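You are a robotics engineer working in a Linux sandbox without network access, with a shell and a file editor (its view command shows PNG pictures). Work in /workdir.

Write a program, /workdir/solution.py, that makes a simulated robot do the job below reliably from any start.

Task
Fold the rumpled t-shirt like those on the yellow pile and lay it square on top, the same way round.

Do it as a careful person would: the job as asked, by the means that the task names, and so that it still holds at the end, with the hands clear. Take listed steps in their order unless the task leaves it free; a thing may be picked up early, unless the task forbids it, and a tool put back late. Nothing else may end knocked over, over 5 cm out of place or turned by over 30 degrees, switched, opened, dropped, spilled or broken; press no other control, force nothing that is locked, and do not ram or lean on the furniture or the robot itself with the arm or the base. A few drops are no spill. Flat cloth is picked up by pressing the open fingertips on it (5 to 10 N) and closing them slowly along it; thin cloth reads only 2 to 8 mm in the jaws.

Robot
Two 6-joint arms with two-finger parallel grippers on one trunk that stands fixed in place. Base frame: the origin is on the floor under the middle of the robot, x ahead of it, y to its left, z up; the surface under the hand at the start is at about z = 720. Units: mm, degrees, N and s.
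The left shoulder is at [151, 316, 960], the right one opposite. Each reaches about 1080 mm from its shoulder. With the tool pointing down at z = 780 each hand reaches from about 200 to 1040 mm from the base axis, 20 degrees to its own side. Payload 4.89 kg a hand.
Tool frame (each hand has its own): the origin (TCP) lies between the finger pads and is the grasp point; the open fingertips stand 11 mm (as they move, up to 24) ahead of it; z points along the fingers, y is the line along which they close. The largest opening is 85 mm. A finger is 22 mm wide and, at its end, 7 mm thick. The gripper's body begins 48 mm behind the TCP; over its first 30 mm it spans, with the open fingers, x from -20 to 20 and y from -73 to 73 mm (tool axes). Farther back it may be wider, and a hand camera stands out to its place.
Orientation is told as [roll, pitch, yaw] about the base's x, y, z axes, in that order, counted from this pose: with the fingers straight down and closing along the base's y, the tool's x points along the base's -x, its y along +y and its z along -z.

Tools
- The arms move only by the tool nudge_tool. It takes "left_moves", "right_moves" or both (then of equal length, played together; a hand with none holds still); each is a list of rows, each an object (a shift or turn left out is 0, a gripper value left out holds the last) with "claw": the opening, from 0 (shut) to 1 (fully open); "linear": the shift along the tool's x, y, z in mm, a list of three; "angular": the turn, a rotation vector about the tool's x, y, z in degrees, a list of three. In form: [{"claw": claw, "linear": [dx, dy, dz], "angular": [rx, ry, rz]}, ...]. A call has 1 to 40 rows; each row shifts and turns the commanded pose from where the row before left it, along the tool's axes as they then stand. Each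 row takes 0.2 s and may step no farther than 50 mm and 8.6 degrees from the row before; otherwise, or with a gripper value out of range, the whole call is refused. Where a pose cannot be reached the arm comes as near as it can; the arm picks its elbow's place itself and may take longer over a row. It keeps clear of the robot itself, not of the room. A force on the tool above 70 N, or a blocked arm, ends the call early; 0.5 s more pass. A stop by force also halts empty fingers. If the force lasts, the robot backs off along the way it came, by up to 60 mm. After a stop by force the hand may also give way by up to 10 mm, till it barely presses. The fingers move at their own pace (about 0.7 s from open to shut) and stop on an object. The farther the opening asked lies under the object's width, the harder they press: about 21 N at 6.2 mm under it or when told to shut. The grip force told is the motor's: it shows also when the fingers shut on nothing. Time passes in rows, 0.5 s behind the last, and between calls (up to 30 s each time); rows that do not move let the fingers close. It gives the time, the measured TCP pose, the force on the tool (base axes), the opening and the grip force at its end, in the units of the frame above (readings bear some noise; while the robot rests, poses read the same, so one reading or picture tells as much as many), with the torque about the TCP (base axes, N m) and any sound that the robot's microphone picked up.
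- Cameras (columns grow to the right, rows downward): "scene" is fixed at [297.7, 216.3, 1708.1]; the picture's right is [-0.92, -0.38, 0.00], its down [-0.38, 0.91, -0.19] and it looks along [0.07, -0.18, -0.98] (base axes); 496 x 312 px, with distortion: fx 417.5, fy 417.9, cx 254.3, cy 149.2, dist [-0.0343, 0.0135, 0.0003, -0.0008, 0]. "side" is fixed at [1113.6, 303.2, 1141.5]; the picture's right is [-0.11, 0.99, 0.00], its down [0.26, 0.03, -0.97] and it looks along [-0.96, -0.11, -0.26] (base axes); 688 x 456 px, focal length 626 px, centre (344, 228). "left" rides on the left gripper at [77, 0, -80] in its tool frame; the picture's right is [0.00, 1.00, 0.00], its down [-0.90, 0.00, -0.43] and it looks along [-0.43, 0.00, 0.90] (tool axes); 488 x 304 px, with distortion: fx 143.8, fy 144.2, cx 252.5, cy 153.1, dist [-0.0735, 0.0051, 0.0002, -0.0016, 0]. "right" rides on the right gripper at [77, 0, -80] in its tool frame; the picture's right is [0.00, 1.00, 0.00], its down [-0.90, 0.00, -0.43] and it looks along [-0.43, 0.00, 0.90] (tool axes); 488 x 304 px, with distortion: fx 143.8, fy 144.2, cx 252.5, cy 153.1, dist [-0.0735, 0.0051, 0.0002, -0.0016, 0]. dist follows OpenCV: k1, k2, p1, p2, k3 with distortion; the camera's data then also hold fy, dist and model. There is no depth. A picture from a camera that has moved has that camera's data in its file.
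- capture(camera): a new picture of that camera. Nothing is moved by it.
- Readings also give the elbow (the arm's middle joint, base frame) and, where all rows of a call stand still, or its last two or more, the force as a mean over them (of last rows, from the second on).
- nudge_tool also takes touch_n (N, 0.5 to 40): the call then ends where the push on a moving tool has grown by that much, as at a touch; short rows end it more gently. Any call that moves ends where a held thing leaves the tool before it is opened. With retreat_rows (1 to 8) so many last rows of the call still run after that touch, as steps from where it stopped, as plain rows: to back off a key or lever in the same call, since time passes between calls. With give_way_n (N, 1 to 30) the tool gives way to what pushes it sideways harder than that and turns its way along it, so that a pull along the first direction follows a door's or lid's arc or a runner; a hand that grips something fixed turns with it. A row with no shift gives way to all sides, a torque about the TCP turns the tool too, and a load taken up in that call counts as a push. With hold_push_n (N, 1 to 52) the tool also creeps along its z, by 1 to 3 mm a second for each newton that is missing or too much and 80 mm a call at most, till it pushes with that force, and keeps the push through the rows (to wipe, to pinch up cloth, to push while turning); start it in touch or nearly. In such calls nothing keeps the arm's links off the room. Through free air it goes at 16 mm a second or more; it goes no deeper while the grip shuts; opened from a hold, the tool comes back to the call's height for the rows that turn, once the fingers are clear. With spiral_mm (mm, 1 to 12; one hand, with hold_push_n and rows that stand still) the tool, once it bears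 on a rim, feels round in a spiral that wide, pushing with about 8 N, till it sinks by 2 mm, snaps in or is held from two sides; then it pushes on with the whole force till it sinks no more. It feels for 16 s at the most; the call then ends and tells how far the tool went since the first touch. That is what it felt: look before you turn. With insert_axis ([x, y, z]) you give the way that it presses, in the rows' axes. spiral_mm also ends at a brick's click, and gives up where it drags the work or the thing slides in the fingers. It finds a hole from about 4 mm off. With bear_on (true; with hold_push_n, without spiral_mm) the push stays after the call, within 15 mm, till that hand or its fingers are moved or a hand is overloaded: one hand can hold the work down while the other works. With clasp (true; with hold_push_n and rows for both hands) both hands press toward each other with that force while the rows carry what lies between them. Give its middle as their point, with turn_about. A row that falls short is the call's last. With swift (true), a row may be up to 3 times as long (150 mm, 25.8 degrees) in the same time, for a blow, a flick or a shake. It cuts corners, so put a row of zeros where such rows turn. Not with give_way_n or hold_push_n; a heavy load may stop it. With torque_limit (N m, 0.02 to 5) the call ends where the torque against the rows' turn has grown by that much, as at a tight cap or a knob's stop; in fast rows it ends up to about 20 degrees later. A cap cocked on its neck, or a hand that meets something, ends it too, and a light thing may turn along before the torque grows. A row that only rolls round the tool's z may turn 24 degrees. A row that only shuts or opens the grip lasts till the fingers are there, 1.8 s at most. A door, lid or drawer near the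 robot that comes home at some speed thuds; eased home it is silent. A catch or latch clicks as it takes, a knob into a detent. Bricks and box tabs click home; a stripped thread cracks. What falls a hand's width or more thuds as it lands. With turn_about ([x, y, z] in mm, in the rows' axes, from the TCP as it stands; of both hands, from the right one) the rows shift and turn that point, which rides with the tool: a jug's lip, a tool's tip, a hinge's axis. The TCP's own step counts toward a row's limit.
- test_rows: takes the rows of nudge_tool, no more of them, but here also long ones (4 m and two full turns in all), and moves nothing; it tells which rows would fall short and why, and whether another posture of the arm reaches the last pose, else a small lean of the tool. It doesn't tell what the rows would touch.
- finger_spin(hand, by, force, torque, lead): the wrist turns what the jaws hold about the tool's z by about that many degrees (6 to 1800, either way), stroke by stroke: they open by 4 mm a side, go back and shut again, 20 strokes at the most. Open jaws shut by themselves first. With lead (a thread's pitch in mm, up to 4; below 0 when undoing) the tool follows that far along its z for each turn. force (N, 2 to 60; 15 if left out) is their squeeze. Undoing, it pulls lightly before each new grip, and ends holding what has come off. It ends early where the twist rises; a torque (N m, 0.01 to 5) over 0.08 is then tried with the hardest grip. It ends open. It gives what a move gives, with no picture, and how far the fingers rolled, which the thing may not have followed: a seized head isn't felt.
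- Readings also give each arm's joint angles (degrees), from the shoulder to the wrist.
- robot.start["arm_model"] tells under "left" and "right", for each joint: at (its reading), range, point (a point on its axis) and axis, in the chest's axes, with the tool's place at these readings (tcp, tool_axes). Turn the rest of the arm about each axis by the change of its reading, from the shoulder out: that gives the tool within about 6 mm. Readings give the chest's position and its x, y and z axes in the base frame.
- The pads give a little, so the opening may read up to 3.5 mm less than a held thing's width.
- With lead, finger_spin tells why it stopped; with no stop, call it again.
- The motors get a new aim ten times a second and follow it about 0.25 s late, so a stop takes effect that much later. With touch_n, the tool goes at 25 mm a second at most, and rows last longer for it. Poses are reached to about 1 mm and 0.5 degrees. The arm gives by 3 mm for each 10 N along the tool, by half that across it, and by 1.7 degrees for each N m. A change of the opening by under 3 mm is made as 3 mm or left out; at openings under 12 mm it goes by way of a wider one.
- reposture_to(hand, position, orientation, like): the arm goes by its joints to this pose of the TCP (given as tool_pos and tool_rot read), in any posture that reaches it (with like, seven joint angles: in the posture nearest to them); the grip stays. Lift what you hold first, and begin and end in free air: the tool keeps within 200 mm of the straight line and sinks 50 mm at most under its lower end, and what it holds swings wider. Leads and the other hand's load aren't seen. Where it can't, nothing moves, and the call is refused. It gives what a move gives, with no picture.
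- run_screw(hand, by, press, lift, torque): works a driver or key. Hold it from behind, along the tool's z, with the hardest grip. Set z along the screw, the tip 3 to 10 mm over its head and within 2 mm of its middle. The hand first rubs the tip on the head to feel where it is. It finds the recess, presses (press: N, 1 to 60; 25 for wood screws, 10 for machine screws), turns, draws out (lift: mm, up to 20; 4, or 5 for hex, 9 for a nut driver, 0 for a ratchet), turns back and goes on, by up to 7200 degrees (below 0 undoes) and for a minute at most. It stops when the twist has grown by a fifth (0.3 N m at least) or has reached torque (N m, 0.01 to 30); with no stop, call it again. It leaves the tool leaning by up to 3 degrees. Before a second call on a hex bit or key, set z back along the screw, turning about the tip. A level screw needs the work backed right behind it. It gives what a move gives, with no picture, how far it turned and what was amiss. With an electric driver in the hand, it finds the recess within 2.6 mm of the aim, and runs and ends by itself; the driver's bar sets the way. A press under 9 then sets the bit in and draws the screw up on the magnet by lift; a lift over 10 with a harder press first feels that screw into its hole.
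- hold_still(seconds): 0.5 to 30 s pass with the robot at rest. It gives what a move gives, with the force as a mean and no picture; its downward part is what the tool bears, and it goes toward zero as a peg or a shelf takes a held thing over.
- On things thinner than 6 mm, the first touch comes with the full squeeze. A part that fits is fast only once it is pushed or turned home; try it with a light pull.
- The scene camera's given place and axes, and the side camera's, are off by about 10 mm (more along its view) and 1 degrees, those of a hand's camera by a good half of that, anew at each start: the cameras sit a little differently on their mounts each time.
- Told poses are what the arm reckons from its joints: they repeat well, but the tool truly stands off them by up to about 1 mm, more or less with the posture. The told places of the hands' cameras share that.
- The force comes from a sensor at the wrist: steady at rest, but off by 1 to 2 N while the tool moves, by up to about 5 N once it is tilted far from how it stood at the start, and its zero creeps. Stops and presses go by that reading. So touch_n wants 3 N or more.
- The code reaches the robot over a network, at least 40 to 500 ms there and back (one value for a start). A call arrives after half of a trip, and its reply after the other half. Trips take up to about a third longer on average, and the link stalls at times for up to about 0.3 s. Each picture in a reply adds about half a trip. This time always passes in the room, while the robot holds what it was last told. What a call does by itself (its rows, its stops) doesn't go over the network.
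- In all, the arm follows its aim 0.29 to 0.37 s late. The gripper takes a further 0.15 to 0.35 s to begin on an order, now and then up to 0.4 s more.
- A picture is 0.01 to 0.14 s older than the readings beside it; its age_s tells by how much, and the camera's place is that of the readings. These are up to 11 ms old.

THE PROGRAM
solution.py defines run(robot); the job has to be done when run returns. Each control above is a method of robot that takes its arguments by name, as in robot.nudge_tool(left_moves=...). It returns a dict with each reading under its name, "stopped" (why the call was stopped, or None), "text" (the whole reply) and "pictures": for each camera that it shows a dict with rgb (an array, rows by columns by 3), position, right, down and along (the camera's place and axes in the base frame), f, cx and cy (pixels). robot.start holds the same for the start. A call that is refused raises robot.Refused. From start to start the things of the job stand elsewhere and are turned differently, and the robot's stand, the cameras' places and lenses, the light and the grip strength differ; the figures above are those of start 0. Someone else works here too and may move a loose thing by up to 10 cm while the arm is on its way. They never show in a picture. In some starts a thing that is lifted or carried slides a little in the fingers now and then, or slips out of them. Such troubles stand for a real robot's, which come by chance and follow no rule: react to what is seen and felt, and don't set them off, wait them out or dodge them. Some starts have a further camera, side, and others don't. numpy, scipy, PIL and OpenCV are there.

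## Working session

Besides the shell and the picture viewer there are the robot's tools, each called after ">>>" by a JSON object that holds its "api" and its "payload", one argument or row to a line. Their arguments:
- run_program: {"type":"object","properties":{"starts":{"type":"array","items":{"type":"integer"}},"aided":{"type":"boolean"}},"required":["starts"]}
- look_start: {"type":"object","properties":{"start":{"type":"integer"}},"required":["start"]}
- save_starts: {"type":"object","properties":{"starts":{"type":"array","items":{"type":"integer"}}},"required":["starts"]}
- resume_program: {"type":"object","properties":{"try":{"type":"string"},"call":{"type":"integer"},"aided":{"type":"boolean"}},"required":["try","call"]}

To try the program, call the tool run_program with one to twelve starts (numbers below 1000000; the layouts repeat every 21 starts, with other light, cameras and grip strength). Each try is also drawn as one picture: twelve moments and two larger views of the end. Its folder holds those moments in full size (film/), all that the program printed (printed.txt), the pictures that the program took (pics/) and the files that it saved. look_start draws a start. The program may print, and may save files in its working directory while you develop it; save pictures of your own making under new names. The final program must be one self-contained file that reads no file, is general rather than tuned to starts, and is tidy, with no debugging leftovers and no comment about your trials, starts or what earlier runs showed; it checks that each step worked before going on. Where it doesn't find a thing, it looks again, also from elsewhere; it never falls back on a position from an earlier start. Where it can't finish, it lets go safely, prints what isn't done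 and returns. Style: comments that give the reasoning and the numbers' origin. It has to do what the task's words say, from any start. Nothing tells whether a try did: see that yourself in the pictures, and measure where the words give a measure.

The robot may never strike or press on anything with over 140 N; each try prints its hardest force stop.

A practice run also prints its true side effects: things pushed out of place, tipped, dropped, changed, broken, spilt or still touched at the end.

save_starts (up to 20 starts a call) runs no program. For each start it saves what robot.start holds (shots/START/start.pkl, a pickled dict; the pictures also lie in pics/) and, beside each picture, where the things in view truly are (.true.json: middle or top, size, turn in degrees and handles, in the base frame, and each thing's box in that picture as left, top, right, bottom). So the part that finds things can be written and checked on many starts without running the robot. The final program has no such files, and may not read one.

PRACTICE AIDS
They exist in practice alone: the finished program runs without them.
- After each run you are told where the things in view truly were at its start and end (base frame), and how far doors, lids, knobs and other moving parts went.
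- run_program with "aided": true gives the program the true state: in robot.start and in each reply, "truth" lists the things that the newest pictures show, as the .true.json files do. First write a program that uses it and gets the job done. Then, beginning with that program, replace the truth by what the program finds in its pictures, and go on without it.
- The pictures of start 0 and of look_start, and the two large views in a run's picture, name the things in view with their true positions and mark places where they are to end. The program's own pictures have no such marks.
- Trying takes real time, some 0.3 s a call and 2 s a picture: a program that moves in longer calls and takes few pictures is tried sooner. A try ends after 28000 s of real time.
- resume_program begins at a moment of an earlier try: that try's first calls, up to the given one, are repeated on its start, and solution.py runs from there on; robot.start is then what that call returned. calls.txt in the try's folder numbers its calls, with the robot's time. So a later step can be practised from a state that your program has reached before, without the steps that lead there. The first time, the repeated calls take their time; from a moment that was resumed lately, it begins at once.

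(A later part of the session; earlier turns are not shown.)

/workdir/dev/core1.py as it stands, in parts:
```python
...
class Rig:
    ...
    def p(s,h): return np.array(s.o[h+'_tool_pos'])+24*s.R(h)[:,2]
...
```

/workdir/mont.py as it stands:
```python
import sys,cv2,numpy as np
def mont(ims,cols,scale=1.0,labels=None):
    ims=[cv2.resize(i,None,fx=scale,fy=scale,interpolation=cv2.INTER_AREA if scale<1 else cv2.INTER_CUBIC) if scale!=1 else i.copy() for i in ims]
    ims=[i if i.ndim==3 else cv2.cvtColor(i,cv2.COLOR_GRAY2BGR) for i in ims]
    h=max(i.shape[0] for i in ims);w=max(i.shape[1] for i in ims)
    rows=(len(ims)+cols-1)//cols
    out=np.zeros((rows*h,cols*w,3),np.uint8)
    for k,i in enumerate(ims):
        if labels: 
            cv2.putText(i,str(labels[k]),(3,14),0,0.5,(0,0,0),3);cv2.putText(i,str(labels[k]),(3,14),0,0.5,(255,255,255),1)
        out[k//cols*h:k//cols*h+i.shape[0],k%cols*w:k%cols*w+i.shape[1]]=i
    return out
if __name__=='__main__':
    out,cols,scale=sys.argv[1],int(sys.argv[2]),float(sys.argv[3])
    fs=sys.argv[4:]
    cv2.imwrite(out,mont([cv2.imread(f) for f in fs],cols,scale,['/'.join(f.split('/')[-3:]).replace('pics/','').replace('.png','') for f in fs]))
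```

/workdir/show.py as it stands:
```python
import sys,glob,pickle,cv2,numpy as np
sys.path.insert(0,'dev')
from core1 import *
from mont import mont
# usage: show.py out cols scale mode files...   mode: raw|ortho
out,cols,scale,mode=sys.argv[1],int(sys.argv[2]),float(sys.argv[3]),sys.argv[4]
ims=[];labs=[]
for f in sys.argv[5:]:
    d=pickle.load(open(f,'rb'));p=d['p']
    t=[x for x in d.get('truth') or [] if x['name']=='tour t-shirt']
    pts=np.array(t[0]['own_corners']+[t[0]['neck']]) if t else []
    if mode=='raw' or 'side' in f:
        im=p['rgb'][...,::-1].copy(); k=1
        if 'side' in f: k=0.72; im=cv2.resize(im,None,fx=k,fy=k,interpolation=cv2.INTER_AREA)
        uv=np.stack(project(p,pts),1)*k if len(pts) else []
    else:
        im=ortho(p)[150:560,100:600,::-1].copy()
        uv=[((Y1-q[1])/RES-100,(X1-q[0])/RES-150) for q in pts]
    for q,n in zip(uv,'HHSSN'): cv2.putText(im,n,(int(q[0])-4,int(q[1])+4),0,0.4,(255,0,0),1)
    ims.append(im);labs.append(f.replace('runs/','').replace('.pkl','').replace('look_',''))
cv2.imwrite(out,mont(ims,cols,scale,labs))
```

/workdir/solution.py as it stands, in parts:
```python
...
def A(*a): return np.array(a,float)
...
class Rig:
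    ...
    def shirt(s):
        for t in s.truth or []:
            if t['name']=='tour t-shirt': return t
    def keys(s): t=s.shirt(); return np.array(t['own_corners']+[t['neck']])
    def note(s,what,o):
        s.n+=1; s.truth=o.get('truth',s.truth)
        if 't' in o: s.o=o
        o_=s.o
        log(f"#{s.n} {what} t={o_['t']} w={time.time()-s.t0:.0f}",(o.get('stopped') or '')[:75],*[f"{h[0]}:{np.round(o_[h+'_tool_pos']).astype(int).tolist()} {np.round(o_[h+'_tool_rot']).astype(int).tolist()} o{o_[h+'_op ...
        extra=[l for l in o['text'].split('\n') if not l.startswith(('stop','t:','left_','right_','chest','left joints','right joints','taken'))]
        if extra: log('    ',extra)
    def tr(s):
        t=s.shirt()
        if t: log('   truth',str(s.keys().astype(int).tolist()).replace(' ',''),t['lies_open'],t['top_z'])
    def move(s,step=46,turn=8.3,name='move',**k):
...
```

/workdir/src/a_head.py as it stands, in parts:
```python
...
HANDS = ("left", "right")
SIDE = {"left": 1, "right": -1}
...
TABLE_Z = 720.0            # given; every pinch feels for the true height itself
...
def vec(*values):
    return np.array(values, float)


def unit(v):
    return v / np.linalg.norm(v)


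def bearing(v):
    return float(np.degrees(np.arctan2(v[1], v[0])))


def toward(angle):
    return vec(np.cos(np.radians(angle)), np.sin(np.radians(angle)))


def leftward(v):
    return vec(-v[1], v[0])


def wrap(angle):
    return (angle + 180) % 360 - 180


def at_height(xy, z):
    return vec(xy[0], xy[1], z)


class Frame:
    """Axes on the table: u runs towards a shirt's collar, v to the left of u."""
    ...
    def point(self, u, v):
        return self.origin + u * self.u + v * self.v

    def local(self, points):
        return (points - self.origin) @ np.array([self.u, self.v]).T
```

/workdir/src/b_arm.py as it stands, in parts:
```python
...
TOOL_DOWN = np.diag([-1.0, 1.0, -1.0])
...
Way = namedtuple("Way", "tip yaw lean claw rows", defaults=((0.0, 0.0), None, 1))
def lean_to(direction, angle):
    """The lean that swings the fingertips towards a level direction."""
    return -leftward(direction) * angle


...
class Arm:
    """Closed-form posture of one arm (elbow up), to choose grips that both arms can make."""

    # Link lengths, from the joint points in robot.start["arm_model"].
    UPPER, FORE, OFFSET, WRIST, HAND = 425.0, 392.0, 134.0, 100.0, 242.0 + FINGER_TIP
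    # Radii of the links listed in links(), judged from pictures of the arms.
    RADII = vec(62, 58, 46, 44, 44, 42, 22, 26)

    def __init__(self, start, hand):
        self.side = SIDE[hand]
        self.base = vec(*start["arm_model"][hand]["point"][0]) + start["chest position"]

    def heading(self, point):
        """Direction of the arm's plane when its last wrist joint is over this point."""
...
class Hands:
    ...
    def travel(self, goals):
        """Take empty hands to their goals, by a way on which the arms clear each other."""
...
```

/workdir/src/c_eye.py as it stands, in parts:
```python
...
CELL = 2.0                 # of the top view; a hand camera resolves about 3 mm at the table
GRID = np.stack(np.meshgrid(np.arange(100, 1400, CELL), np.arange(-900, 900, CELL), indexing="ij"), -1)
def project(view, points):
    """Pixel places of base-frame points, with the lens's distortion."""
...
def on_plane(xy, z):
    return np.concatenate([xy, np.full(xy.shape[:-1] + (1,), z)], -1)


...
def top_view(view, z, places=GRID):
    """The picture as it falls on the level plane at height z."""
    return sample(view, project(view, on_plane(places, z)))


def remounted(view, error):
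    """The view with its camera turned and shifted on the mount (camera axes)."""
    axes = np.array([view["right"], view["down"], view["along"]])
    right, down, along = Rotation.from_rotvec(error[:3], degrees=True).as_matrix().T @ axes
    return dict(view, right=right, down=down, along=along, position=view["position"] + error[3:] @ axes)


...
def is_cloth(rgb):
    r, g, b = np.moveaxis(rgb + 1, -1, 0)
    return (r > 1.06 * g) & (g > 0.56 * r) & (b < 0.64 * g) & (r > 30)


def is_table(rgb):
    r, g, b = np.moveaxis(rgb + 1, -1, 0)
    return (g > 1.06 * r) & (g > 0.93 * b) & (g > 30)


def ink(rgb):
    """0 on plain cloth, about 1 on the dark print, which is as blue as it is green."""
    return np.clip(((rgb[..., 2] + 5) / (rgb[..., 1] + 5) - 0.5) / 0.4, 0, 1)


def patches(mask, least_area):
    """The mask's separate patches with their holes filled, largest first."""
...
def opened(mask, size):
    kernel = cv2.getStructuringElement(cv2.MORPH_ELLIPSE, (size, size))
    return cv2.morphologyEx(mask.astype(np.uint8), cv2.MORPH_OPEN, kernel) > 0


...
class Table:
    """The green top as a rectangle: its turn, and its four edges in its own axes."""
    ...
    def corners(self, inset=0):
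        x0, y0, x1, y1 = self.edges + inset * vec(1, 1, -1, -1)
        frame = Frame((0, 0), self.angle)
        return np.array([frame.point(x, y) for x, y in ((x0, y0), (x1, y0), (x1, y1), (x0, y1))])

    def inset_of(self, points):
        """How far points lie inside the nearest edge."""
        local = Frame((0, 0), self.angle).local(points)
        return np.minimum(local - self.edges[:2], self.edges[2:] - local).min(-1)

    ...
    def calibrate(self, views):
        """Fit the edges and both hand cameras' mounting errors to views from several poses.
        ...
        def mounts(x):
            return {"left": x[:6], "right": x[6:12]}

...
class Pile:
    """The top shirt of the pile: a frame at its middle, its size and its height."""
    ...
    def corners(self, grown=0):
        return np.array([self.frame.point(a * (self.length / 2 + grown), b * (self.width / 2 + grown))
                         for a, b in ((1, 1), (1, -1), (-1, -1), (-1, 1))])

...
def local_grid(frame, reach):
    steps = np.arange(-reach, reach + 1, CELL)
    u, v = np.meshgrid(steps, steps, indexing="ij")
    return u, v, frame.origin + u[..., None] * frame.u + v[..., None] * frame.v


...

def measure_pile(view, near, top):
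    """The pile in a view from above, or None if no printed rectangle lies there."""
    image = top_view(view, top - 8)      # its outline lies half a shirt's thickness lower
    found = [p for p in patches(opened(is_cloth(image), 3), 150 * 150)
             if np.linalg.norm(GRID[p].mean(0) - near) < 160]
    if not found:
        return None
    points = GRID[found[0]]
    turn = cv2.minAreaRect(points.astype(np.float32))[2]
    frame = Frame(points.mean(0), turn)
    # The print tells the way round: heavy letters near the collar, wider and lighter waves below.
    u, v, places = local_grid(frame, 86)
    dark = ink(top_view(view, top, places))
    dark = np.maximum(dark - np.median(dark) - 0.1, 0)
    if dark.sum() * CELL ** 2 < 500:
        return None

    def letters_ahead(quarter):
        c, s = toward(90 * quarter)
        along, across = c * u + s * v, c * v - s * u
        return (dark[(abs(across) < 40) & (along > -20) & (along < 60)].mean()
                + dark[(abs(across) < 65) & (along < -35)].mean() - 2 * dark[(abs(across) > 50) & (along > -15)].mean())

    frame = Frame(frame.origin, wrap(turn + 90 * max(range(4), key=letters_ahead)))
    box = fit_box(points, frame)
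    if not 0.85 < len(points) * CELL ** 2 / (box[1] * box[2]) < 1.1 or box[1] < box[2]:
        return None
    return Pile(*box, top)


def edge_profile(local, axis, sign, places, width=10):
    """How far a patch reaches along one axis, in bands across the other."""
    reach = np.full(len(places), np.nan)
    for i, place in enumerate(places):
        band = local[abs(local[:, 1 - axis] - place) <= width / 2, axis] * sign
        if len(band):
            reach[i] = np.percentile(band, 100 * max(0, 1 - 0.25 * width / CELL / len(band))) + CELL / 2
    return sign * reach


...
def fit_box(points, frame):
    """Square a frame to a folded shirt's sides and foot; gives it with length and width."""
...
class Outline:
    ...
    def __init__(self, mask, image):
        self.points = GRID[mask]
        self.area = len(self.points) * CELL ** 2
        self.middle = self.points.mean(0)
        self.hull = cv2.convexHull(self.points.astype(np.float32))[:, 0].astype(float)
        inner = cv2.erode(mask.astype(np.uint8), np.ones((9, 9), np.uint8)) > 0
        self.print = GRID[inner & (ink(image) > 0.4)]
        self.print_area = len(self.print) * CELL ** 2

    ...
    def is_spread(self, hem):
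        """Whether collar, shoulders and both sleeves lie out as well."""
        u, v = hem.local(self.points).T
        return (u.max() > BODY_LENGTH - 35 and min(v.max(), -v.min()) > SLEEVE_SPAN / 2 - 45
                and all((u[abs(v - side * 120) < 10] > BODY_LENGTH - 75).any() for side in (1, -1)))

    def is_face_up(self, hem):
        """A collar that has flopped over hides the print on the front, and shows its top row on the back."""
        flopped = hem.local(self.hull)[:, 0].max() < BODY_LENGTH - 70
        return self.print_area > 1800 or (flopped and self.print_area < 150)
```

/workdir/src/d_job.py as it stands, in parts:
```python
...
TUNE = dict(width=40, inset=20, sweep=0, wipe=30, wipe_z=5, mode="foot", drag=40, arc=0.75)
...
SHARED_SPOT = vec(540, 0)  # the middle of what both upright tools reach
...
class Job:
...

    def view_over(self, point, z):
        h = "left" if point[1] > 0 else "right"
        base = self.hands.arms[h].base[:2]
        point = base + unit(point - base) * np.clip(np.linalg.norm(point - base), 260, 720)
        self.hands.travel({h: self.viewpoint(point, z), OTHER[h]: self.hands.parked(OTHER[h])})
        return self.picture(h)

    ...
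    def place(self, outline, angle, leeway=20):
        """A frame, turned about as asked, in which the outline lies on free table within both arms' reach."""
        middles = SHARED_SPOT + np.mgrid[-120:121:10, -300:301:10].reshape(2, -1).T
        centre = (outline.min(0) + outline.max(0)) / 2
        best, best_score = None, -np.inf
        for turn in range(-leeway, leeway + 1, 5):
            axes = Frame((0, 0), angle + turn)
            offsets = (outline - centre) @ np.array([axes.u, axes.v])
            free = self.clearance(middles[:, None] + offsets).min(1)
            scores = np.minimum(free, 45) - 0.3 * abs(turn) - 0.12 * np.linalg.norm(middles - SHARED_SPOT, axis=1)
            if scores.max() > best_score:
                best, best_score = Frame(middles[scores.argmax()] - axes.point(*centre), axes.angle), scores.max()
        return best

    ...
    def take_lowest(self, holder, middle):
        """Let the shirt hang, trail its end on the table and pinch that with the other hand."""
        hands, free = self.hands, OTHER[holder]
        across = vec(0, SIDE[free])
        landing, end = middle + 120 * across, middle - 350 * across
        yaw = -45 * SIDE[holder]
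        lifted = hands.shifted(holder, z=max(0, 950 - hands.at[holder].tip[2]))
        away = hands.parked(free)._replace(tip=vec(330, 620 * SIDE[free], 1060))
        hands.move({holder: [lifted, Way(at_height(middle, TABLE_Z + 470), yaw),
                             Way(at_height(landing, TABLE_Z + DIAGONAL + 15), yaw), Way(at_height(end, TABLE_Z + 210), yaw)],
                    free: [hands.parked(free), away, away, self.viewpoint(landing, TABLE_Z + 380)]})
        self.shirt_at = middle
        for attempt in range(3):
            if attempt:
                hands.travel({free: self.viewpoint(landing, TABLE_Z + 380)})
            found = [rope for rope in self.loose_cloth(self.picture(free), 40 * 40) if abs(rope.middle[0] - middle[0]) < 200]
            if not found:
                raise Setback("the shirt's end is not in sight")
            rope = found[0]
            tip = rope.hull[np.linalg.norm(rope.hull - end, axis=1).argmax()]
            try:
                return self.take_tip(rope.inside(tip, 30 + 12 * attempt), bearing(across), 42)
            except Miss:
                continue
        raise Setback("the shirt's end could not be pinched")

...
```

```bash
cd /workdir && cat > t_pile.py <<'E'
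import sys,glob,pickle,time,json
exec(''.join(open('src/'+f).read() for f in('a_head.py','b_arm.py','c_eye.py','d_job.py')))
from mont import mont
ims=[]
for run in sorted(glob.glob('runs/007_start*')):
    pf=glob.glob(run+'/look_p_*')
    if not pf: continue
    d=pickle.load(open(pf[0],'rb')); t=[x for x in d['truth'] if x['name'].startswith('folded')][0]
    c=np.array(t['centre'][:2]); P=measure_pile(d['p'],c,782)
    fr=Frame(c,t['yaw']+90); im=top_view(d['p'],782,local_grid(fr,160)[2])[::-1,::-1]
    print(run,c.round(),round(t['yaw']+90),P and (P.frame.origin.round(),round(P.frame.angle,1),round(P.length),round(P.width)),t['size'] if 'size' in t else t)
    ims+= [im[...,::-1].clip(0,255).astype(np.uint8),(ink(im)*255).astype(np.uint8)]
cv2.imwrite('tmp/a.png',mont(ims,6,1.6))
E
python3 t_pile.py
```

```text
runs/007_start0 [ 370. -327.] 14 None [215.0, 244.0, 21.0]
runs/007_start1 [ 482. -341.] -1 None [215.0, 244.0, 21.0]
runs/007_start13 [ 501. -318.] -25 None [215.0, 244.0, 21.0]
runs/007_start14 [ 528. -330.] -23 None [215.0, 244.0, 21.0]
runs/007_start19 [ 441. -379.] 8 None [215.0, 244.0, 21.0]
runs/007_start2 [ 483. -317.] 8 None [215.0, 244.0, 21.0]
runs/007_start3 [ 448. -402.] 18 None [215.0, 244.0, 21.0]
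runs/007_start5 [ 525. -384.] -31 None [215.0, 244.0, 21.0]
runs/007_start7 [ 457. -363.] -31 None [215.0, 244.0, 21.0]
runs/007_start9 [ 498. -394.] -18 None [215.0, 244.0, 21.0]
```

View /workdir/tmp/a.png

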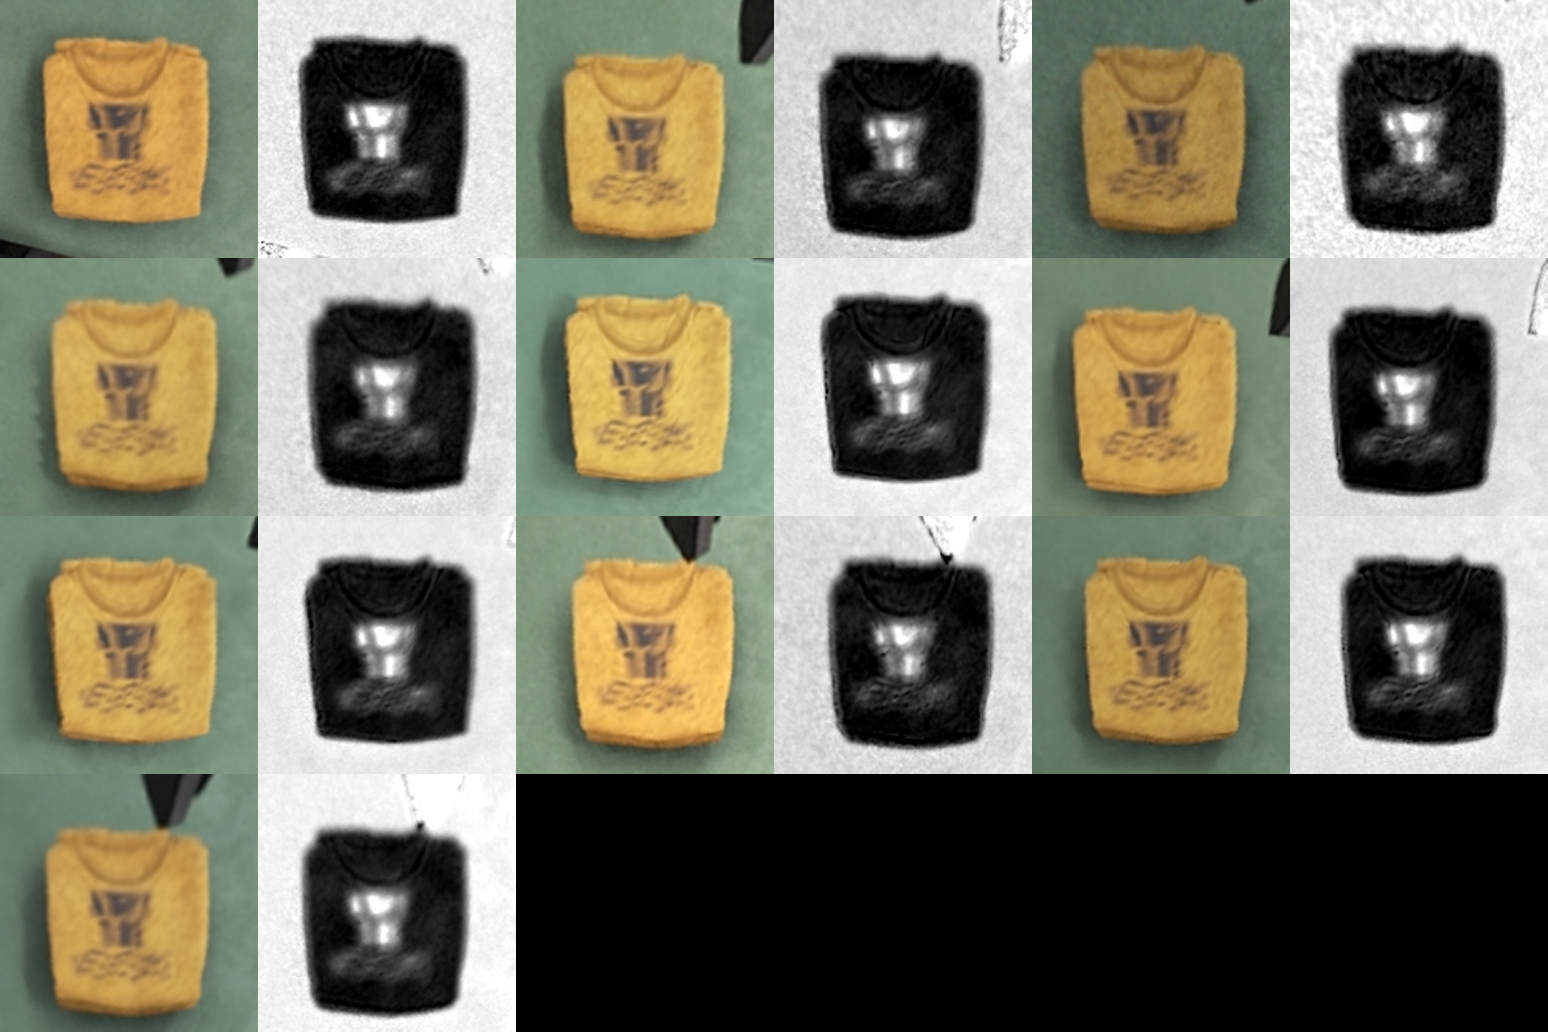

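```bash
cd /workdir && python3 - <<'E'
import sys,glob,pickle,time,json
exec(''.join(open('src/'+f).read() for f in('a_head.py','b_arm.py','c_eye.py','d_job.py')))
for st in (0,1,5):
    d=pickle.load(open(glob.glob(f'runs/007_start{st}/look_p_*')[0],'rb')); t=[x for x in d['truth'] if x['name'].startswith('folded')][0]
    c=np.array(t['centre'][:2]); view=d['p']; top=782
    image = top_view(view, top - 8)
    found = patches(opened(is_cloth(image), 3), 150 * 150)
    print([(GRID[p].mean(0).round(),p.sum()*4) for p in found],c)
    pts=GRID[[p for p in found if np.linalg.norm(GRID[p].mean(0)-c)<160][0]]
    b=fit_box(pts,Frame(c,t['yaw']+90)); print(b[0].origin,b[0].angle,b[1:],len(pts)*4/b[1]/b[2], cv2.minAreaRect(pts.astype(np.float32)))
    u,v,pl=local_grid(b[0],86); dark=ink(top_view(view,top,pl)); dark = np.maximum(dark - np.median(dark) - 0.1, 0); print(dark.sum()*4)
    for q in range(4):
        c_, s = toward(90 * q)
        along, across = c_ * u + s * v, c_ * v - s * u
        print(dark[(abs(across) < 40) & (along > -20) & (along < 60)].mean(), dark[(abs(across) < 65) & (along < -35)].mean() , dark[(abs(across) > 50) & (along > -15)].mean())
E
```

```text
[(array([378., 307.]), np.int64(44000)), (array([ 369., -323.]), np.int64(45152))] [ 370. -327.]
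[ 367.88978312 -323.55605156] 13.90862749710882 (np.float64(228.5947820828141), np.float64(207.85727743646197)) 0.9502665555792194 ((367.1176452636719, -323.47064208984375), (232.34912109375, 210.0358428955078), 14.03624439239502)
2260.9622
0.2494955 0.040938918 0.0
0.31518063 0.004063719 0.012479128
0.25673616 0.0010130575 0.005790564
0.23231764 0.03334576 0.015228328
[(array([ 463., -339.]), np.int64(43948)), (array([434., 206.]), np.int64(36524))] [ 482. -341.]
[ 461.81961666 -339.00941514] -1.0012427157051071 (np.float64(228.80230911174158), np.float64(201.41046817375513)) 0.9536668218581171 ((462.0, -340.0), (204.0, 232.0), 90.0)
1781.2622
0.221154 0.019372659 0.0
0.2622585 0.002140112 0.004328278
0.19472483 0.0046745003 0.002693934
0.19876263 0.022360705 0.00527382
[(array([ 515., -389.]), np.int64(44844)), (array([445., 178.]), np.int64(35520))] [ 525. -384.]
[ 513.55580971 -387.64466361] -31.753220794541278 (np.float64(235.44666156615529), np.float64(200.3898620667962)) 0.9504648504435914 ((514.32177734375, -389.7716064453125), (206.11766052246094, 243.64706420898438), 61.927513122558594)
1740.3937
0.2217053 0.015228289 1.0374515e-05
0.258977 0.002043185 0.0030852286
0.18550508 0.0076795104 0.0022296212
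0.1967798 0.020870414 0.003512803
```

```bash
cd /workdir && python3 - <<'E'
s=open('src/c_eye.py').read()
old=s[s.index("def measure_pile("):s.index("def edge_profile(")]
new='''def find_print(view, z, frame, angles):
    """The frame of the print near a frame's origin, trying these angles, and how well it matches.

    As seen on the pile, the print is a dark block of letters, 75 by 64 mm, with
    paler waves, 36 by 116 mm, on its side away from the collar.
    """
    u, v, _ = local_grid(frame, 74)
    pattern = ((abs(u - 22) < 37) & (abs(v) < 28 + 0.17 * u)) + 0.55 * ((abs(u + 43) < 18) & (abs(v) < 58))
    pattern = cv2.GaussianBlur(pattern.astype(np.float32), (0, 0), 2)
    best, best_match = None, -1
    for angle in angles:
        turned = Frame(frame.origin, wrap(angle))
        red = top_view(view, z, local_grid(turned, 74 + 36)[2])[..., 0]
        _, match, _, (column, row) = cv2.minMaxLoc(cv2.matchTemplate(-red, pattern, cv2.TM_CCOEFF_NORMED))
        if match > best_match:
            best, best_match = Frame(turned.point(row * CELL - 36, column * CELL - 36), turned.angle), match
    return best, best_match


def measure_pile(view, near, top):
    """The pile in a view from above, or None if no printed rectangle lies there."""
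    image = top_view(view, top - 8)      # its outline lies half a shirt's thickness lower
    found = [p for p in patches(opened(is_cloth(image), 3), 150 * 150)
             if np.linalg.norm(GRID[p].mean(0) - near) < 160]
    if not found:
        return None
    points = GRID[found[0]]
    turn = cv2.minAreaRect(points.astype(np.float32))[2]
    emblem, match = find_print(view, top, Frame(points.mean(0), 0), turn + 90 * np.arange(4))
    frame, length, width = fit_box(points, Frame(points.mean(0), emblem.angle))
    if match < 0.6 or not 0.85 < len(points) * CELL ** 2 / (length * width) < 1.1:
        return None
    return Pile(frame, length, width, top)


'''
s=s.replace(old,new); open('src/c_eye.py','w').write(s)
E
python3 - <<'E'
import sys,glob,pickle,time,json
exec(''.join(open('/workdir/src/'+f).read() for f in('a_head.py','b_arm.py','c_eye.py','d_job.py')))
for f in sorted(glob.glob(f'/workdir/runs/007_start*/look_p_*')):
    d=pickle.load(open(f,'rb')); t=[x for x in d['truth'] if x['name'].startswith('folded')][0]
    c=np.array(t['centre'][:2]); P=measure_pile(d['p'],c,778)
    r=[find_print(d['p'],778,P.frame,[P.frame.angle+90*q]) for q in range(4)]
    print([round(x[1],2) for x in r],P.frame.local(r[0][0].origin).round())
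E
python3 t_cls.py
```

```text
[0.85, 0.53, 0.69, 0.47] [-24.   8.]
[0.83, 0.56, 0.67, 0.44] [-20.   8.]
[0.85, 0.54, 0.69, 0.47] [-20.   8.]
[0.85, 0.56, 0.68, 0.47] [-20.   8.]
[0.82, 0.54, 0.67, 0.46] [-22.  10.]
[0.83, 0.55, 0.68, 0.46] [-20.   8.]
[0.84, 0.56, 0.69, 0.48] [-22.  10.]
[0.83, 0.55, 0.67, 0.44] [-20.   8.]
[0.83, 0.54, 0.67, 0.45] [-20.   8.]
[0.85, 0.55, 0.7, 0.45] [-18.   8.]
0 pile [ 370. -327.] 14 (array([ 368., -324.]), np.float64(13.9), 229, 208) (np.float64(778.0), np.float64(0.9727485948199772))
    [685.  10.] 0 48.0    [718.  20.] 0 46.0    [734. -34.] -20 45.0    [570. 278.] 90 47.0
    006  | d ink0 sl[17, 23] | f ink0 hem sp=0 up=1 | h ink0
    007  | d ink24 | f ink36 | h ink12
1 pile [ 482. -341.] -1 (array([ 462., -339.]), np.float64(-1.0), 228, 202) (np.float64(768.0), np.float64(0.9754096027034941))
    [675.  60.] 0 50.0    [718.  10.] 0 50.0    [744. -54.] -20 45.0    [540. 288.] 90 47.0
    006  | d ink0 sl[21, 24] | f ink0 hem sp=0 up=1 | h ink0 hem sp=1 up=0
    007  | d ink3804 sl[14, 20] | f ink12 hem sp=0 up=1 | h ink3992 hem sp=0 up=1
13 pile [ 501. -318.] -25 (array([ 490., -316.]), np.float64(-25.5), 233, 204) (np.float64(774.0), np.float64(0.97225862290924))
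    [773.  17.] -10 36.0    [748.  30.] 0 43.0    [724. -54.] -20 26.0    [580. 288.] 90 25.0
    006  | d ink0 sl[20, 20] | f ink0 hem sp=0 up=1 | h ink0 hem sp=1 up=0
    007  | d ink20 | f ink256 hem sp=0 up=0 | h ink4220 hem sp=0 up=1
14 pile [ 528. -330.] -23 (array([ 518., -332.]), np.float64(-24.4), 237, 204) (np.float64(778.0), np.float64(0.9533927951747301))
    [695.  70.] 0 45.0    [727.  35.] 5 46.0    [730. -16.] -15 44.0    [580. 308.] 90 46.0
    006  | d ink0 | f ink0 hem sp=0 up=1 | h ink0 hem sp=1 up=0
    007  | d ink0 | f ink0 | h ink0
19 pile [ 441. -379.] 8 (array([ 441., -385.]), np.float64(8.5), 230, 205) (np.float64(776.0), np.float64(0.950470970541234))
    [675.  30.] 0 48.0    [718.   0.] 0 74.0    [754. -28.] -10 51.0    [540. 258.] 90 50.0
    006  | d ink0 sl[17, 20] | f ink0 hem sp=0 up=1 | h ink0 hem sp=1 up=0
    007  | d ink3684 | f ink252 hem sp=0 up=0 | h ink4316
2 pile [ 483. -317.] 8 (array([ 466., -312.]), np.float64(8.2), 232, 204) (np.float64(772.0), np.float64(0.9410248431736963))
    [764.  42.] 5 47.0    [718.  40.] 0 46.0    [750.   4.] -15 45.0    [550. 318.] 90 41.0
    006  | d ink0 sl[19, 24] | f ink0 hem sp=0 up=1 | h ink0
    007 
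3 pile [ 448. -402.] 18 (array([ 444., -411.]), np.float64(19.0), 229, 207) (np.float64(778.0), np.float64(0.9070196805212607))
    [675.  20.] 0 46.0    [718.   0.] 0 81.0    [757. -19.] -5 53.0    [540. 248.] 90 50.0
    006  | d ink0 sl[19, 17] | f ink0 hem sp=0 up=1 | h ink0 hem sp=1 up=0
    007  | d ink1916 | f ink184 hem sp=0 up=0 | h ink4512 hem sp=0 up=1
5 pile [ 525. -384.] -31 (array([ 513., -388.]), np.float64(-31.6), 235, 201) (np.float64(772.0), np.float64(0.9608857913803327))
    [695.  20.] 0 48.0    [718.   0.] 0 63.0    [750. -56.] -15 46.0    [580. 258.] 90 46.0
    006  | d ink0 | f ink0 hem sp=0 up=1 | h ink0 hem sp=1 up=0
    007  | d ink0 | f ink52 | h ink96
7 pile [ 457. -363.] -31 (array([ 449., -365.]), np.float64(-32.3), 232, 203) (np.float64(774.0), np.float64(0.9789441804709168))
    [685.  10.] 0 47.0    [718.   0.] 0 56.0    [727.  51.] -5 46.0    [530. 278.] 90 46.0
    006  | d ink0 sl[18, 28] | f ink0 hem sp=0 up=1 | h ink0 hem sp=1 up=0Traceback (most recent call last):
  File "/workdir/t_cls.py", line 20, in <module>
    d=pickle.load(open(f,'rb')); o=J.loose_cloth(remounted(d['p'],m['right']),6400)[0]
                                   ~~~~~~~~~~~~~~~~~~~~~~~~~~~~~~~~~~~~~~~~~~~~~~~~^^^
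IndexError: list index out of range
```

```bash
cd /workdir && python3 show.py tmp/a.png 5 0.64 o runs/007_start*/look_d_*right.pkl runs/007_start*/look_f_*right.pkl
```

```text
(no output)
```

View /workdir/tmp/a.png

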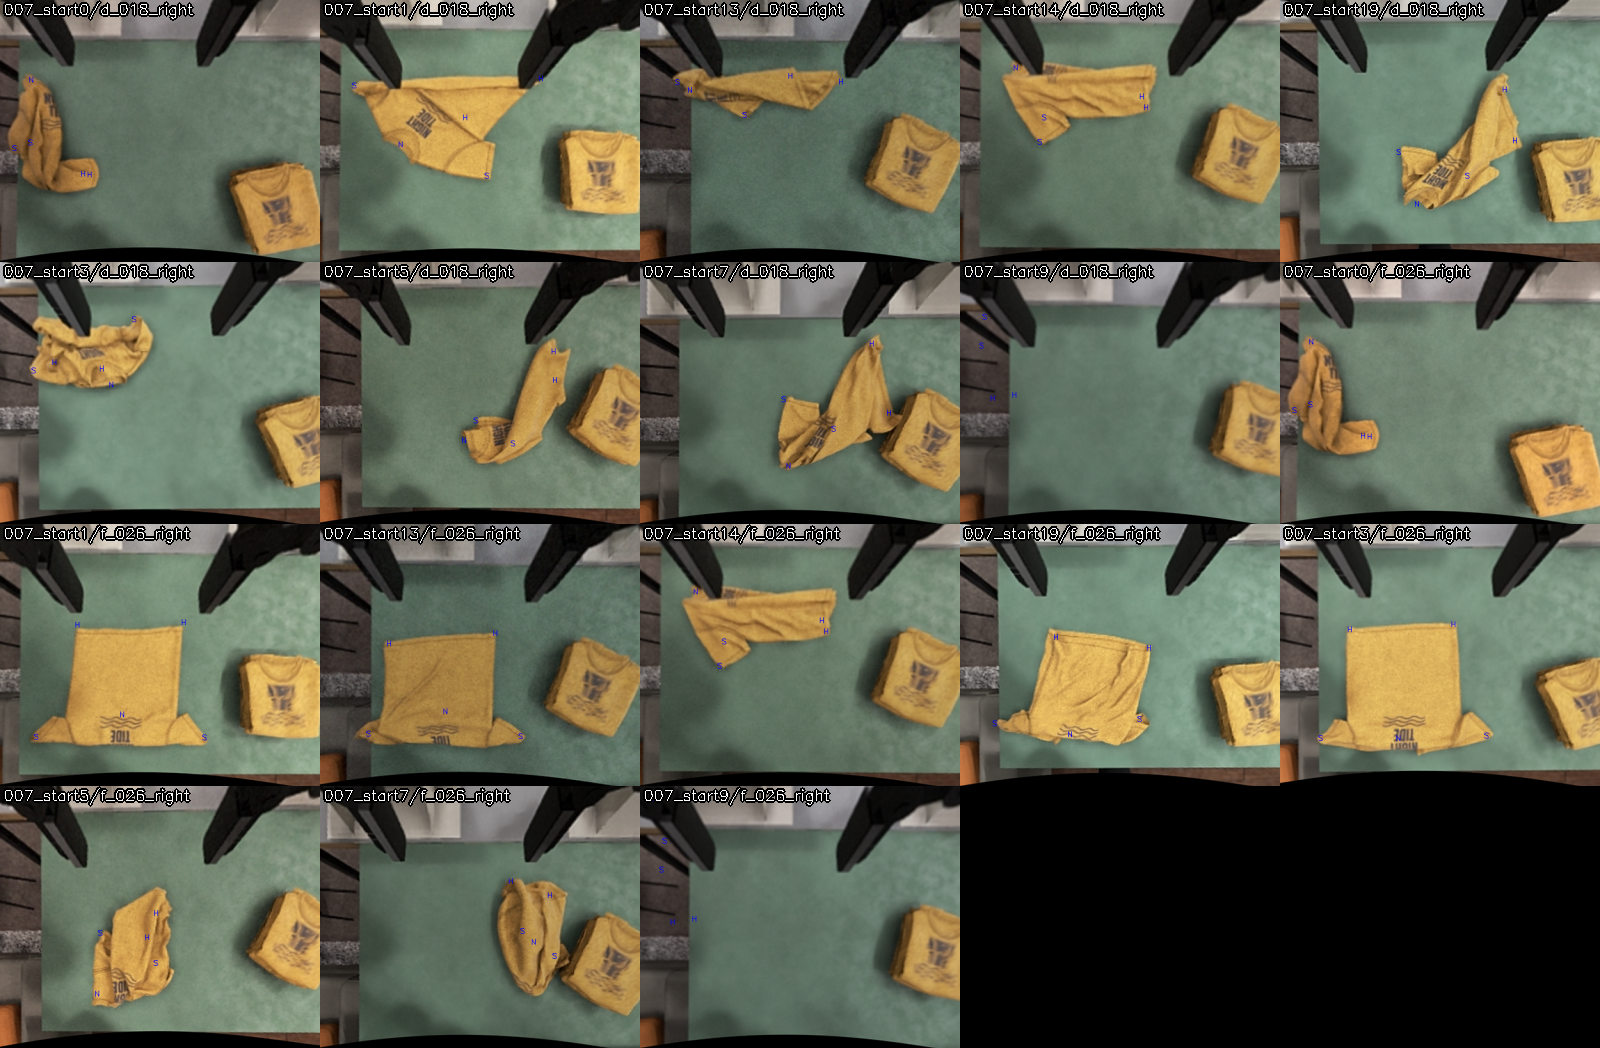

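```bash
cd /workdir && python3 - <<'E'
s=open('src/c_eye.py').read()
s=s.replace('''        inner = cv2.erode(mask.astype(np.uint8), np.ones((9, 9), np.uint8)) > 0
''','''        # Letters cut by a fold leave notches in the mask; the outline's own blur looks like ink.
        inner = cv2.morphologyEx(mask.astype(np.uint8), cv2.MORPH_CLOSE, np.ones((15, 15), np.uint8))
        inner = (cv2.erode(inner, np.ones((7, 7), np.uint8)) > 0) & ~is_table(image)
''')
open('src/c_eye.py','w').write(s)
s=open('src/d_job.py').read()
s=s.replace("scores = np.minimum(free, 45) - 0.3 * abs(turn) - 0.12 * np.linalg.norm(middles - SHARED_SPOT, axis=1)",
"scores = np.minimum(free, 45) - 0.8 * abs(turn) - 0.001 * (((middles - SHARED_SPOT) * (2, 1)) ** 2).sum(1)")
s=s.replace('''        landing, end = middle + 120 * across, middle - 350 * across
''','''        # The holding hand stays over the table, lest a slip drop the shirt on the floor.
        end = middle - 350 * across
        end += across * max(0, 30 - self.table.inset_of(end))
        landing = end + 460 * across
''')
open('src/d_job.py','w').write(s)
E
cat > dev/wrap.py <<'E'


# ======================= development wrapper =======================
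import time as _time, pickle as _pickle, sys as _sys, traceback as _tb
_LOG=open('log.txt','a')
def log(*a): print(*a,file=_LOG,flush=True)
def _stack():
    f=_sys._getframe(2); names=[]
    while f:
        n=f.f_code.co_name
        if f.f_code.co_filename==_stack.__code__.co_filename and n not in('run','_run','send','<listcomp>','<dictcomp>','capture','picture','<lambda>','call','traced','<module>'): names.append(n)
        f=f.f_back
    return names[::-1]
def _i(a): return str(np.round(a).astype(int).tolist()).replace(' ','')
class Spy:
    def __init__(s,r):
        s.r=r; s.start=r.start; s.Refused=r.Refused; s.n=0; s.t0=_time.time(); s.truth=r.start.get('truth') or []; s.o=r.start; s.job=None
    def shirt(s):
        for t in s.truth:
            if t['name']=='tour t-shirt': return t
    def nudge_tool(s,**k):
        o=s.r.nudge_tool(**k); s.n+=1; s.o=o
        n=max(len(k.get(h+'_moves',[])) for h in HANDS)
        log(f"#{s.n} {'.'.join(_stack()[-3:])}[{n}] t={o['t']} w={_time.time()-s.t0:.0f}",(o.get('stopped') or '')[:60],*[f"{h[0]}:{_i(o[h+'_tool_pos'])}{_i(o[h+'_tool_rot'])} o{o[h+'_opening']} F{_i(o[h+'_contact_force'])}" for h in HANDS if h+'_moves' in k])
        extra=[l[:200] for l in o['text'].split('\n') if not l.startswith(('stop','t:','left_','right_','chest','left joints','right joints','taken'))]
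        if extra: log('    !!',extra)
        return o
    def capture(s,camera,tag=None):
        o=s.r.capture(camera=camera); s.n+=1; s.truth=o.get('truth') or []
        st=[n for n in _stack() if n not in('view_over','look')]; tag=tag or (st[-1] if st else 'end'); t=s.shirt()
        log(f'#{s.n} LOOK {camera} {tag}',_i(np.array(t['own_corners']+[t['neck']])) if t else '',t['lies_open'] if t else '',t['top_z'] if t else '')
        p=o['pictures'][camera]
        _pickle.dump(dict(p=remounted(p,s.job.mounts[camera]) if camera in HANDS else p,truth=s.truth,table=s.job.table and (s.job.table.angle,s.job.table.edges),pile=s.job.pile and (s.job.pile.frame.origin,s.job.pile.frame.angle,s.job.pile.length,s.job.pile.width,s.job.pile.top),mounts=s.job.mounts),open(f'look_{s.n:03d}_{tag}_{camera}.pkl','wb'))
        return o
def _trace(cls,name,fmt=None):
    f=getattr(cls,name)
    def traced(self,*a,**k):
        try: r=f(self,*a,**k)
        except Setback as e:
            log(f'  <{name}> SETBACK',e); raise
        if fmt: log(f'  <{name}>',fmt(self,r,*a))
        return r
    setattr(cls,name,traced)
_trace(Hands,'tauten',lambda s,r,*a:round(r))
_trace(Hands,'pinch')
_trace(Hands,'move')
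_trace(Hands,'assign',lambda s,r,*a:(round(r[1]) if r[0] else None,r[0] and {h:(_i(t[0].tip),round(t[0].yaw),_i(t[-1].tip)) for h,t in r[0].items()}))
_trace(Job,'survey',lambda s,r:(round(s.table.angle,1),_i(s.table.edges),{h:np.round(m,1).tolist() for h,m in s.mounts.items()},'pile',_i(s.pile.frame.origin),round(s.pile.frame.angle,1),round(s.pile.length),round(s.pile.width),s.pile.top))
_trace(Job,'place',lambda s,r,*a:(_i(r.origin),round(r.angle)))
_trace(Outline,'hem',lambda s,r:r and (_i(r.origin),round(r.angle,1),'spread',s.is_spread(r),'up',s.is_face_up(r),'ink',s.print_area,'area',s.area))
_trace(Outline,'sleeves',lambda s,r:r and _i(r))
_HEAPS={374:0,443:1,391:2,361:3,527:4,449:5,413:6,353:7,467:8,375:9,363:10,399:11,394:12,400:13,370:14,423:15,397:16,373:17,421:18,478:19,479:20}
_run=run
def run(robot):
    spy=Spy(robot); t=spy.shirt()
    layout=t and _HEAPS.get(int(round(t['centre'][0])))
    TUNE.update(VARIANTS.get(layout,{})); log('layout',layout,TUNE); print(layout,VARIANTS.get(layout))
    init=Job.__init__
    def _init(self,r): init(self,r); spy.job=self
    Job.__init__=_init
    try:
        _run(spy)
        job=spy.job; c=job.pile.frame.origin
        job.view_over(c,TABLE_Z+330)
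        log('PILE',[(_i(x['centre']),x['yaw']) for x in spy.truth if x['name'].startswith('folded')])
        job.hands.travel({'right':Way(at_height(c+(20,230),830),0.,lean_to(vec(0,-1),45),claw=1.)}); spy.capture('right','oblique')
    except Exception:
        log(_tb.format_exc()); print(_tb.format_exc()[-400:])
E
cat > dev/var.py <<'E'

VARIANTS={}
for i,l in enumerate((0,1,2,3,5,6,7,9,10,13,14,19)):
    VARIANTS[l]=dict(mode=('foot','hem','collar')[i%3],sweep=(i//3)%2,**(dict(width=40,inset=20),dict(width=28,inset=16))[i//6])
E
cat > build.sh <<'E'
#!/bin/bash
cd /workdir
if [ "$1" = final ]; then cat src/a_head.py src/b_arm.py src/c_eye.py src/d_job.py > solution.py
else cat src/a_head.py src/b_arm.py src/c_eye.py src/d_job.py dev/var.py dev/wrap.py > solution.py; fi
python3 -c "import ast;ast.parse(open('solution.py').read())" && wc -l solution.py
E
chmod +x build.sh; ./build.sh
cat > mock.py <<'E'
"""Kinematic stand-in: scripted shirt shapes, only to catch exceptions and bad plans."""
import sys,os,pickle,glob,time,json
import numpy as np, cv2
from scipy.spatial.transform import Rotation as Rot
os.makedirs('/workdir/tmp/mock',exist_ok=True); os.chdir('/workdir/tmp/mock')
for f in glob.glob('*'): os.remove(f)
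sys.path.insert(0,'/workdir'); import solution as S
from solution import *
lay=int(sys.argv[1]); FACE=int(sys.argv[2]) if len(sys.argv)>2 else 1
PILES={0:(370,-327,14),1:(470,-341,-1),13:(501,-318,-25),14:(528,-330,-23),19:(441,-379,8),2:(483,-317,8),3:(448,-402,18),5:(525,-384,-31),7:(457,-363,-31),9:(498,-394,-18),6:(464,-297,-1),10:(417,-288,0),11:(486,-316,3),12:(441,-314,-3),15:(473,-328,-16),18:(414,-307,-13),20:(562,-372,9),4:(1073,-74,81),8:(991,-91,104)}
st=pickle.load(open(f'/workdir/shots/{lay}/start.pkl','rb'))
TB=S.Table([st['pictures'][h] for h in HANDS]); TB.calibrate([(h,st['pictures'][h]) for h in HANDS]); print('table',TB.edges.round())
if lay in(4,8): TB.edges[2]=TB.edges[0]+1250
else: TB.edges[1]=TB.edges[3]-1250
PF=Frame(PILES[lay][:2],PILES[lay][2])
half=[(0,172),(305,172),(300,212),(378,257),(435,165),(480,50)]
FLAT=half+[(u,-v) for u,v in half[::-1]]
def rect(u0,u1,v0,v1): return [(u0,v0),(u1,v0),(u1,v1),(u0,v1)]
class R:
    class Refused(Exception): pass
    def __init__(s):
        s.pos={h:np.array(st[h+'_tool_pos']) for h in HANDS}; s.R={h:Rot.from_euler('xyz',st[h+'_tool_rot'],degrees=True).as_matrix()@TOOL_DOWN for h in HANDS}
        s.op={h:85. for h in HANDS}; s.t=0; s.stage='heap'; s.up=bool(FACE); s.onpile=None
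        s.frame=Frame((420,200) if lay not in(4,8) else (500,-180),30); s.poly=[(150,0),(60,90),(-100,80),(-120,-70),(40,-90)]; s.ink=[]
        s.start=dict(st); s.start.update(s.read()); s.start['pictures']={h:s.render(h) for h in HANDS}; s.ntaut=0
        s.start['truth']=[dict(name='tour t-shirt',centre=[{v:k for k,v in S._HEAPS.items()}[lay],0,0])] if hasattr(S,'_HEAPS') else []
    def read(s,stopped=None):
        o=dict(t=round(s.t,1),stopped=stopped,text='t: 0',pictures={})
        for h in HANDS:
            o[h+'_tool_pos']=s.pos[h].round(1).tolist(); o[h+'_tool_rot']=Rot.from_matrix(s.R[h]@TOOL_DOWN).as_euler('xyz',degrees=True).round(1).tolist(); o[h+'_opening']=s.op[h]; o[h+'_contact_force']=[0,0,0]
        return o
    def tip(s,h): return s.pos[h]+24*s.R[h][:,2]
    def nudge_tool(s,touch_n=None,hold_push_n=None,**k):
        assert len({len(r) for r in k.values()})==1
        stop=None; held=[h for h in HANDS if s.op[h]<5]; tips={h:s.tip(h) for h in HANDS}
        for key,rows in k.items():
            h=key.split('_')[0]; assert 1<=len(rows)<=40; json.dumps(rows)
            for r in rows:
                l=np.array(r.get('linear',[0,0,0.]));a=np.array(r.get('angular',[0,0,0.])); assert np.linalg.norm(l)<=50 and np.linalg.norm(a)<=8.6,(l,a)
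                s.pos[h]=s.pos[h]+s.R[h]@l; s.R[h]=s.R[h]@Rot.from_rotvec(a,degrees=True).as_matrix()
                if 'claw' in r: assert 0<=r['claw']<=1; s.op[h]=max(r['claw']*85,2.)
        s.t+=.2*len(rows)+.8+4*bool(hold_push_n)
        fn=[f.name for f in __import__('traceback').extract_stack()]
        if touch_n:
            s.ntaut+=1; span=(500 if s.ntaut==1 else 585) if 'lay_by_diagonal' in fn else 530 if 'lay_by_sleeves' in fn else 330
            m=(s.pos['left']+s.pos['right'])/2; d=unit(s.pos['left']-s.pos['right'])
            for h in HANDS: s.pos[h]=m+SIDE[h]*d*span/2
            stop='the force on the tool changed by as much as was asked'
        if 'take_lowest' in fn and 'take_tip' not in fn and len(held)==1:
            h=held[0]; s.frame=Frame(s.tip(h)[:2],-90*SIDE[h]); s.poly=[(100,40),(100,-40),(400,-50),(450,0),(400,60)]; s.ink=[]
        if len(held)==2 and s.op['left']>5:
            m=(tips['left']+tips['right'])[:2]/2; line=unit((tips['left']-tips['right'])[:2]); n=leftward(line)
            if 'lay' in fn:
                n=n*np.sign(n@(m-s.last)); f=Frame(m,bearing(-n))
                if 'lay_by_diagonal' in fn: s.frame=f; s.poly=[(0,295),(0,-295),(60,-290),(180,-190),(280,140),(190,170),(150,110)]; s.ink=[]
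                elif 'lay_by_sleeves' in fn:
                    s.frame=Frame(f.point(370,0),f.angle+180); hf=[(0,172),(305,172),(340,230),(370,260)]; s.poly=hf+[(u,-v) for u,v in hf[::-1]]; s.ink=[] if s.up else [rect(330,360,-25,25)]
                else:
                    if s.turned_over(f): s.up=not s.up
                    s.frame=Frame(f.point(-15,0),f.angle); s.poly=FLAT; s.ink=[rect(320,400,-30,30)] if s.up else []
            elif 'stack' in fn: s.poly=None
            elif 'fold_side' in fn:
                sg=np.sign(s.frame.local(s.grab)[1]); s.poly=[(u,sg*min(sg*v,105)) for u,v in s.poly]
            elif 'fold' in fn:
                s.poly=rect(240,480,-105,105) if s.frame.local(s.grab)[0]<200 else rect(0,240,-105,105)
        if hold_push_n and len(k)==2: s.grab=(s.tip('left')+s.tip('right'))[:2]/2; s.line0=(s.tip('left')-s.tip('right'))[:2]
        if touch_n: s.last=(s.tip('left')+s.tip('right'))[:2]/2
        return s.read(stop)
    def turned_over(s,f): return np.sign(s.frame.v@s.line0)!=np.sign(f.v@(s.tip('left')-s.tip('right'))[:2])
    def render(s,h):
        v=dict(st['pictures'][h]); A=s.R[h]
        v.update(position=s.pos[h]+A@[77,0,-80],right=A@[0,1,0],down=A@unit(vec(-.9,0,-.43)),along=A@unit(vec(-.43,0,.9)))
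        im=np.full((304*3,488*3,3),(120,100,100),np.uint8)
        def poly(P,z,c):
            P=np.array(P,float); Q=np.concatenate([np.linspace(a,b,30) for a,b in zip(P,np.roll(P,-1,0))])
            c_=(on_plane(Q,z)-v['position'])@np.array([v['right'],v['down'],v['along']]).T; x=c_[:,:2]/np.maximum(c_[:,2:],1); r=np.linalg.norm(x,axis=1,keepdims=True); x*=np.minimum(1,2.9/r)
            W=v['position']+np.c_[x,np.ones(len(x))]@np.array([v['right'],v['down'],v['along']])*100
            cv2.fillPoly(im,[np.round((project(v,W)*3+1)*8).astype(np.int32)],c,shift=3)
        poly(TB.corners(),720,(100,150,115))
        if s.poly: poly([s.frame.point(*q) for q in s.poly],722,(210,160,60))
        for k in s.ink if s.poly else []: poly([s.frame.point(*q) for q in k],722,(70,60,60))
        for z in(730,750,772): poly([PF.point(*q) for q in rect(-116,116,-103,103)],z,(210,160,60))
        poly([PF.point(*q) for q in rect(-35,39,-24,40)],780,(70,60,60)); poly([PF.point(*q) for q in rect(-81,-45,-50,66)],780,(140,110,60))
        v['rgb']=cv2.resize(im,(488,304),interpolation=cv2.INTER_AREA); return v
    def capture(s,camera): s.t+=.3; return dict(s.read(),pictures={camera:s.render(camera)})
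t=time.time(); r=R(); S.run(r); print('cpu',round(time.time()-t,1),'t',round(r.t))
E
python3 mock.py 1 1; cut -c1-220 tmp/mock/log.txt | grep -v "^#" | head -70
```

```text
1204 solution.py
table [ 226. -800.  919.  436.]
1 {'mode': 'hem', 'sweep': 0, 'width': 40, 'inset': 20}
cpu 5.7 t 244
layout 1 {'width': 40, 'inset': 20, 'sweep': 0, 'wipe': 30, 'wipe_z': 5, 'mode': 'hem', 'drag': 40, 'arc': 0.75}
  <survey> (np.float64(-0.3), '[226,-814,920,437]', {'left': [0.0, 0.0, 0.0, -0.1, 0.1, 0.0], 'right': [0.0, -0.0, -0.0, 0.1, -0.0, 0.0]}, 'pile', '[470,-341]', np.float64(-1.4), 232, 206, np.float64(780.0))
  <hem> None
  <sleeves> None
  <assign> (301, {'left': ('[524,261,724]', 30, '[524,261,724]')})
  <place> ('[675,60]', 0)
  <assign> (322, {'right': ('[525,-27,724]', 90, '[525,-27,724]')})
  <tauten> 500
  <assign> (290, {'left': ('[525,141,724]', -90, '[525,141,724]')})
  <tauten> 585
  <hem> None
  <sleeves> [[413,-70],[653,336]]
  <place> ('[728,10]', 0)
  <assign> (212, {'right': ('[413,-70,724]', 59, '[728,-225,724]'), 'left': ('[653,336,724]', 59, '[728,245,724]')})
  <assign> (212, {'right': ('[413,-70,724]', 59, '[728,-225,724]'), 'left': ('[653,336,724]', 59, '[728,245,724]')})
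  <tauten> 530
  <hem> ('[357,10]', np.float64(-0.0), 'spread', np.False_, 'up', True, 'ink', 0.0, 'area', 134460.0)
  <place> ('[758,90]', 0)
  <assign> (182, {'right': ('[377,-147,724]', 90, '[758,-67,724]'), 'left': ('[377,167,724]', -90, '[758,247,724]')})
  <assign> (182, {'right': ('[377,-147,724]', 90, '[758,-67,724]'), 'left': ('[377,167,724]', -90, '[758,247,724]')})
  <tauten> 330
  <hem> ('[773,90]', np.float64(-180.1), 'spread', True, 'up', np.False_, 'ink', 0.0, 'area', 173772.0)
  <assign> (86, {'left': ('[755,-63,724]', 0, '[755,36,730]'), 'right': ('[401,-140,724]', 0, '[402,115,730]')})
  <assign> (55, {'left': ('[755,243,724]', 0, '[755,143,730]'), 'right': ('[401,320,724]', 0, '[401,67,730]')})
  <assign> (76, {'right': ('[753,7,724]', 90, '[330,7,730]'), 'left': ('[753,171,724]', -90, '[330,171,730]')})
  <assign> (57, {'right': ('[312,7,724]', 90, '[571,-426,790]'), 'left': ('[312,173,724]', -90, '[575,-260,790]')})
PILE []
```

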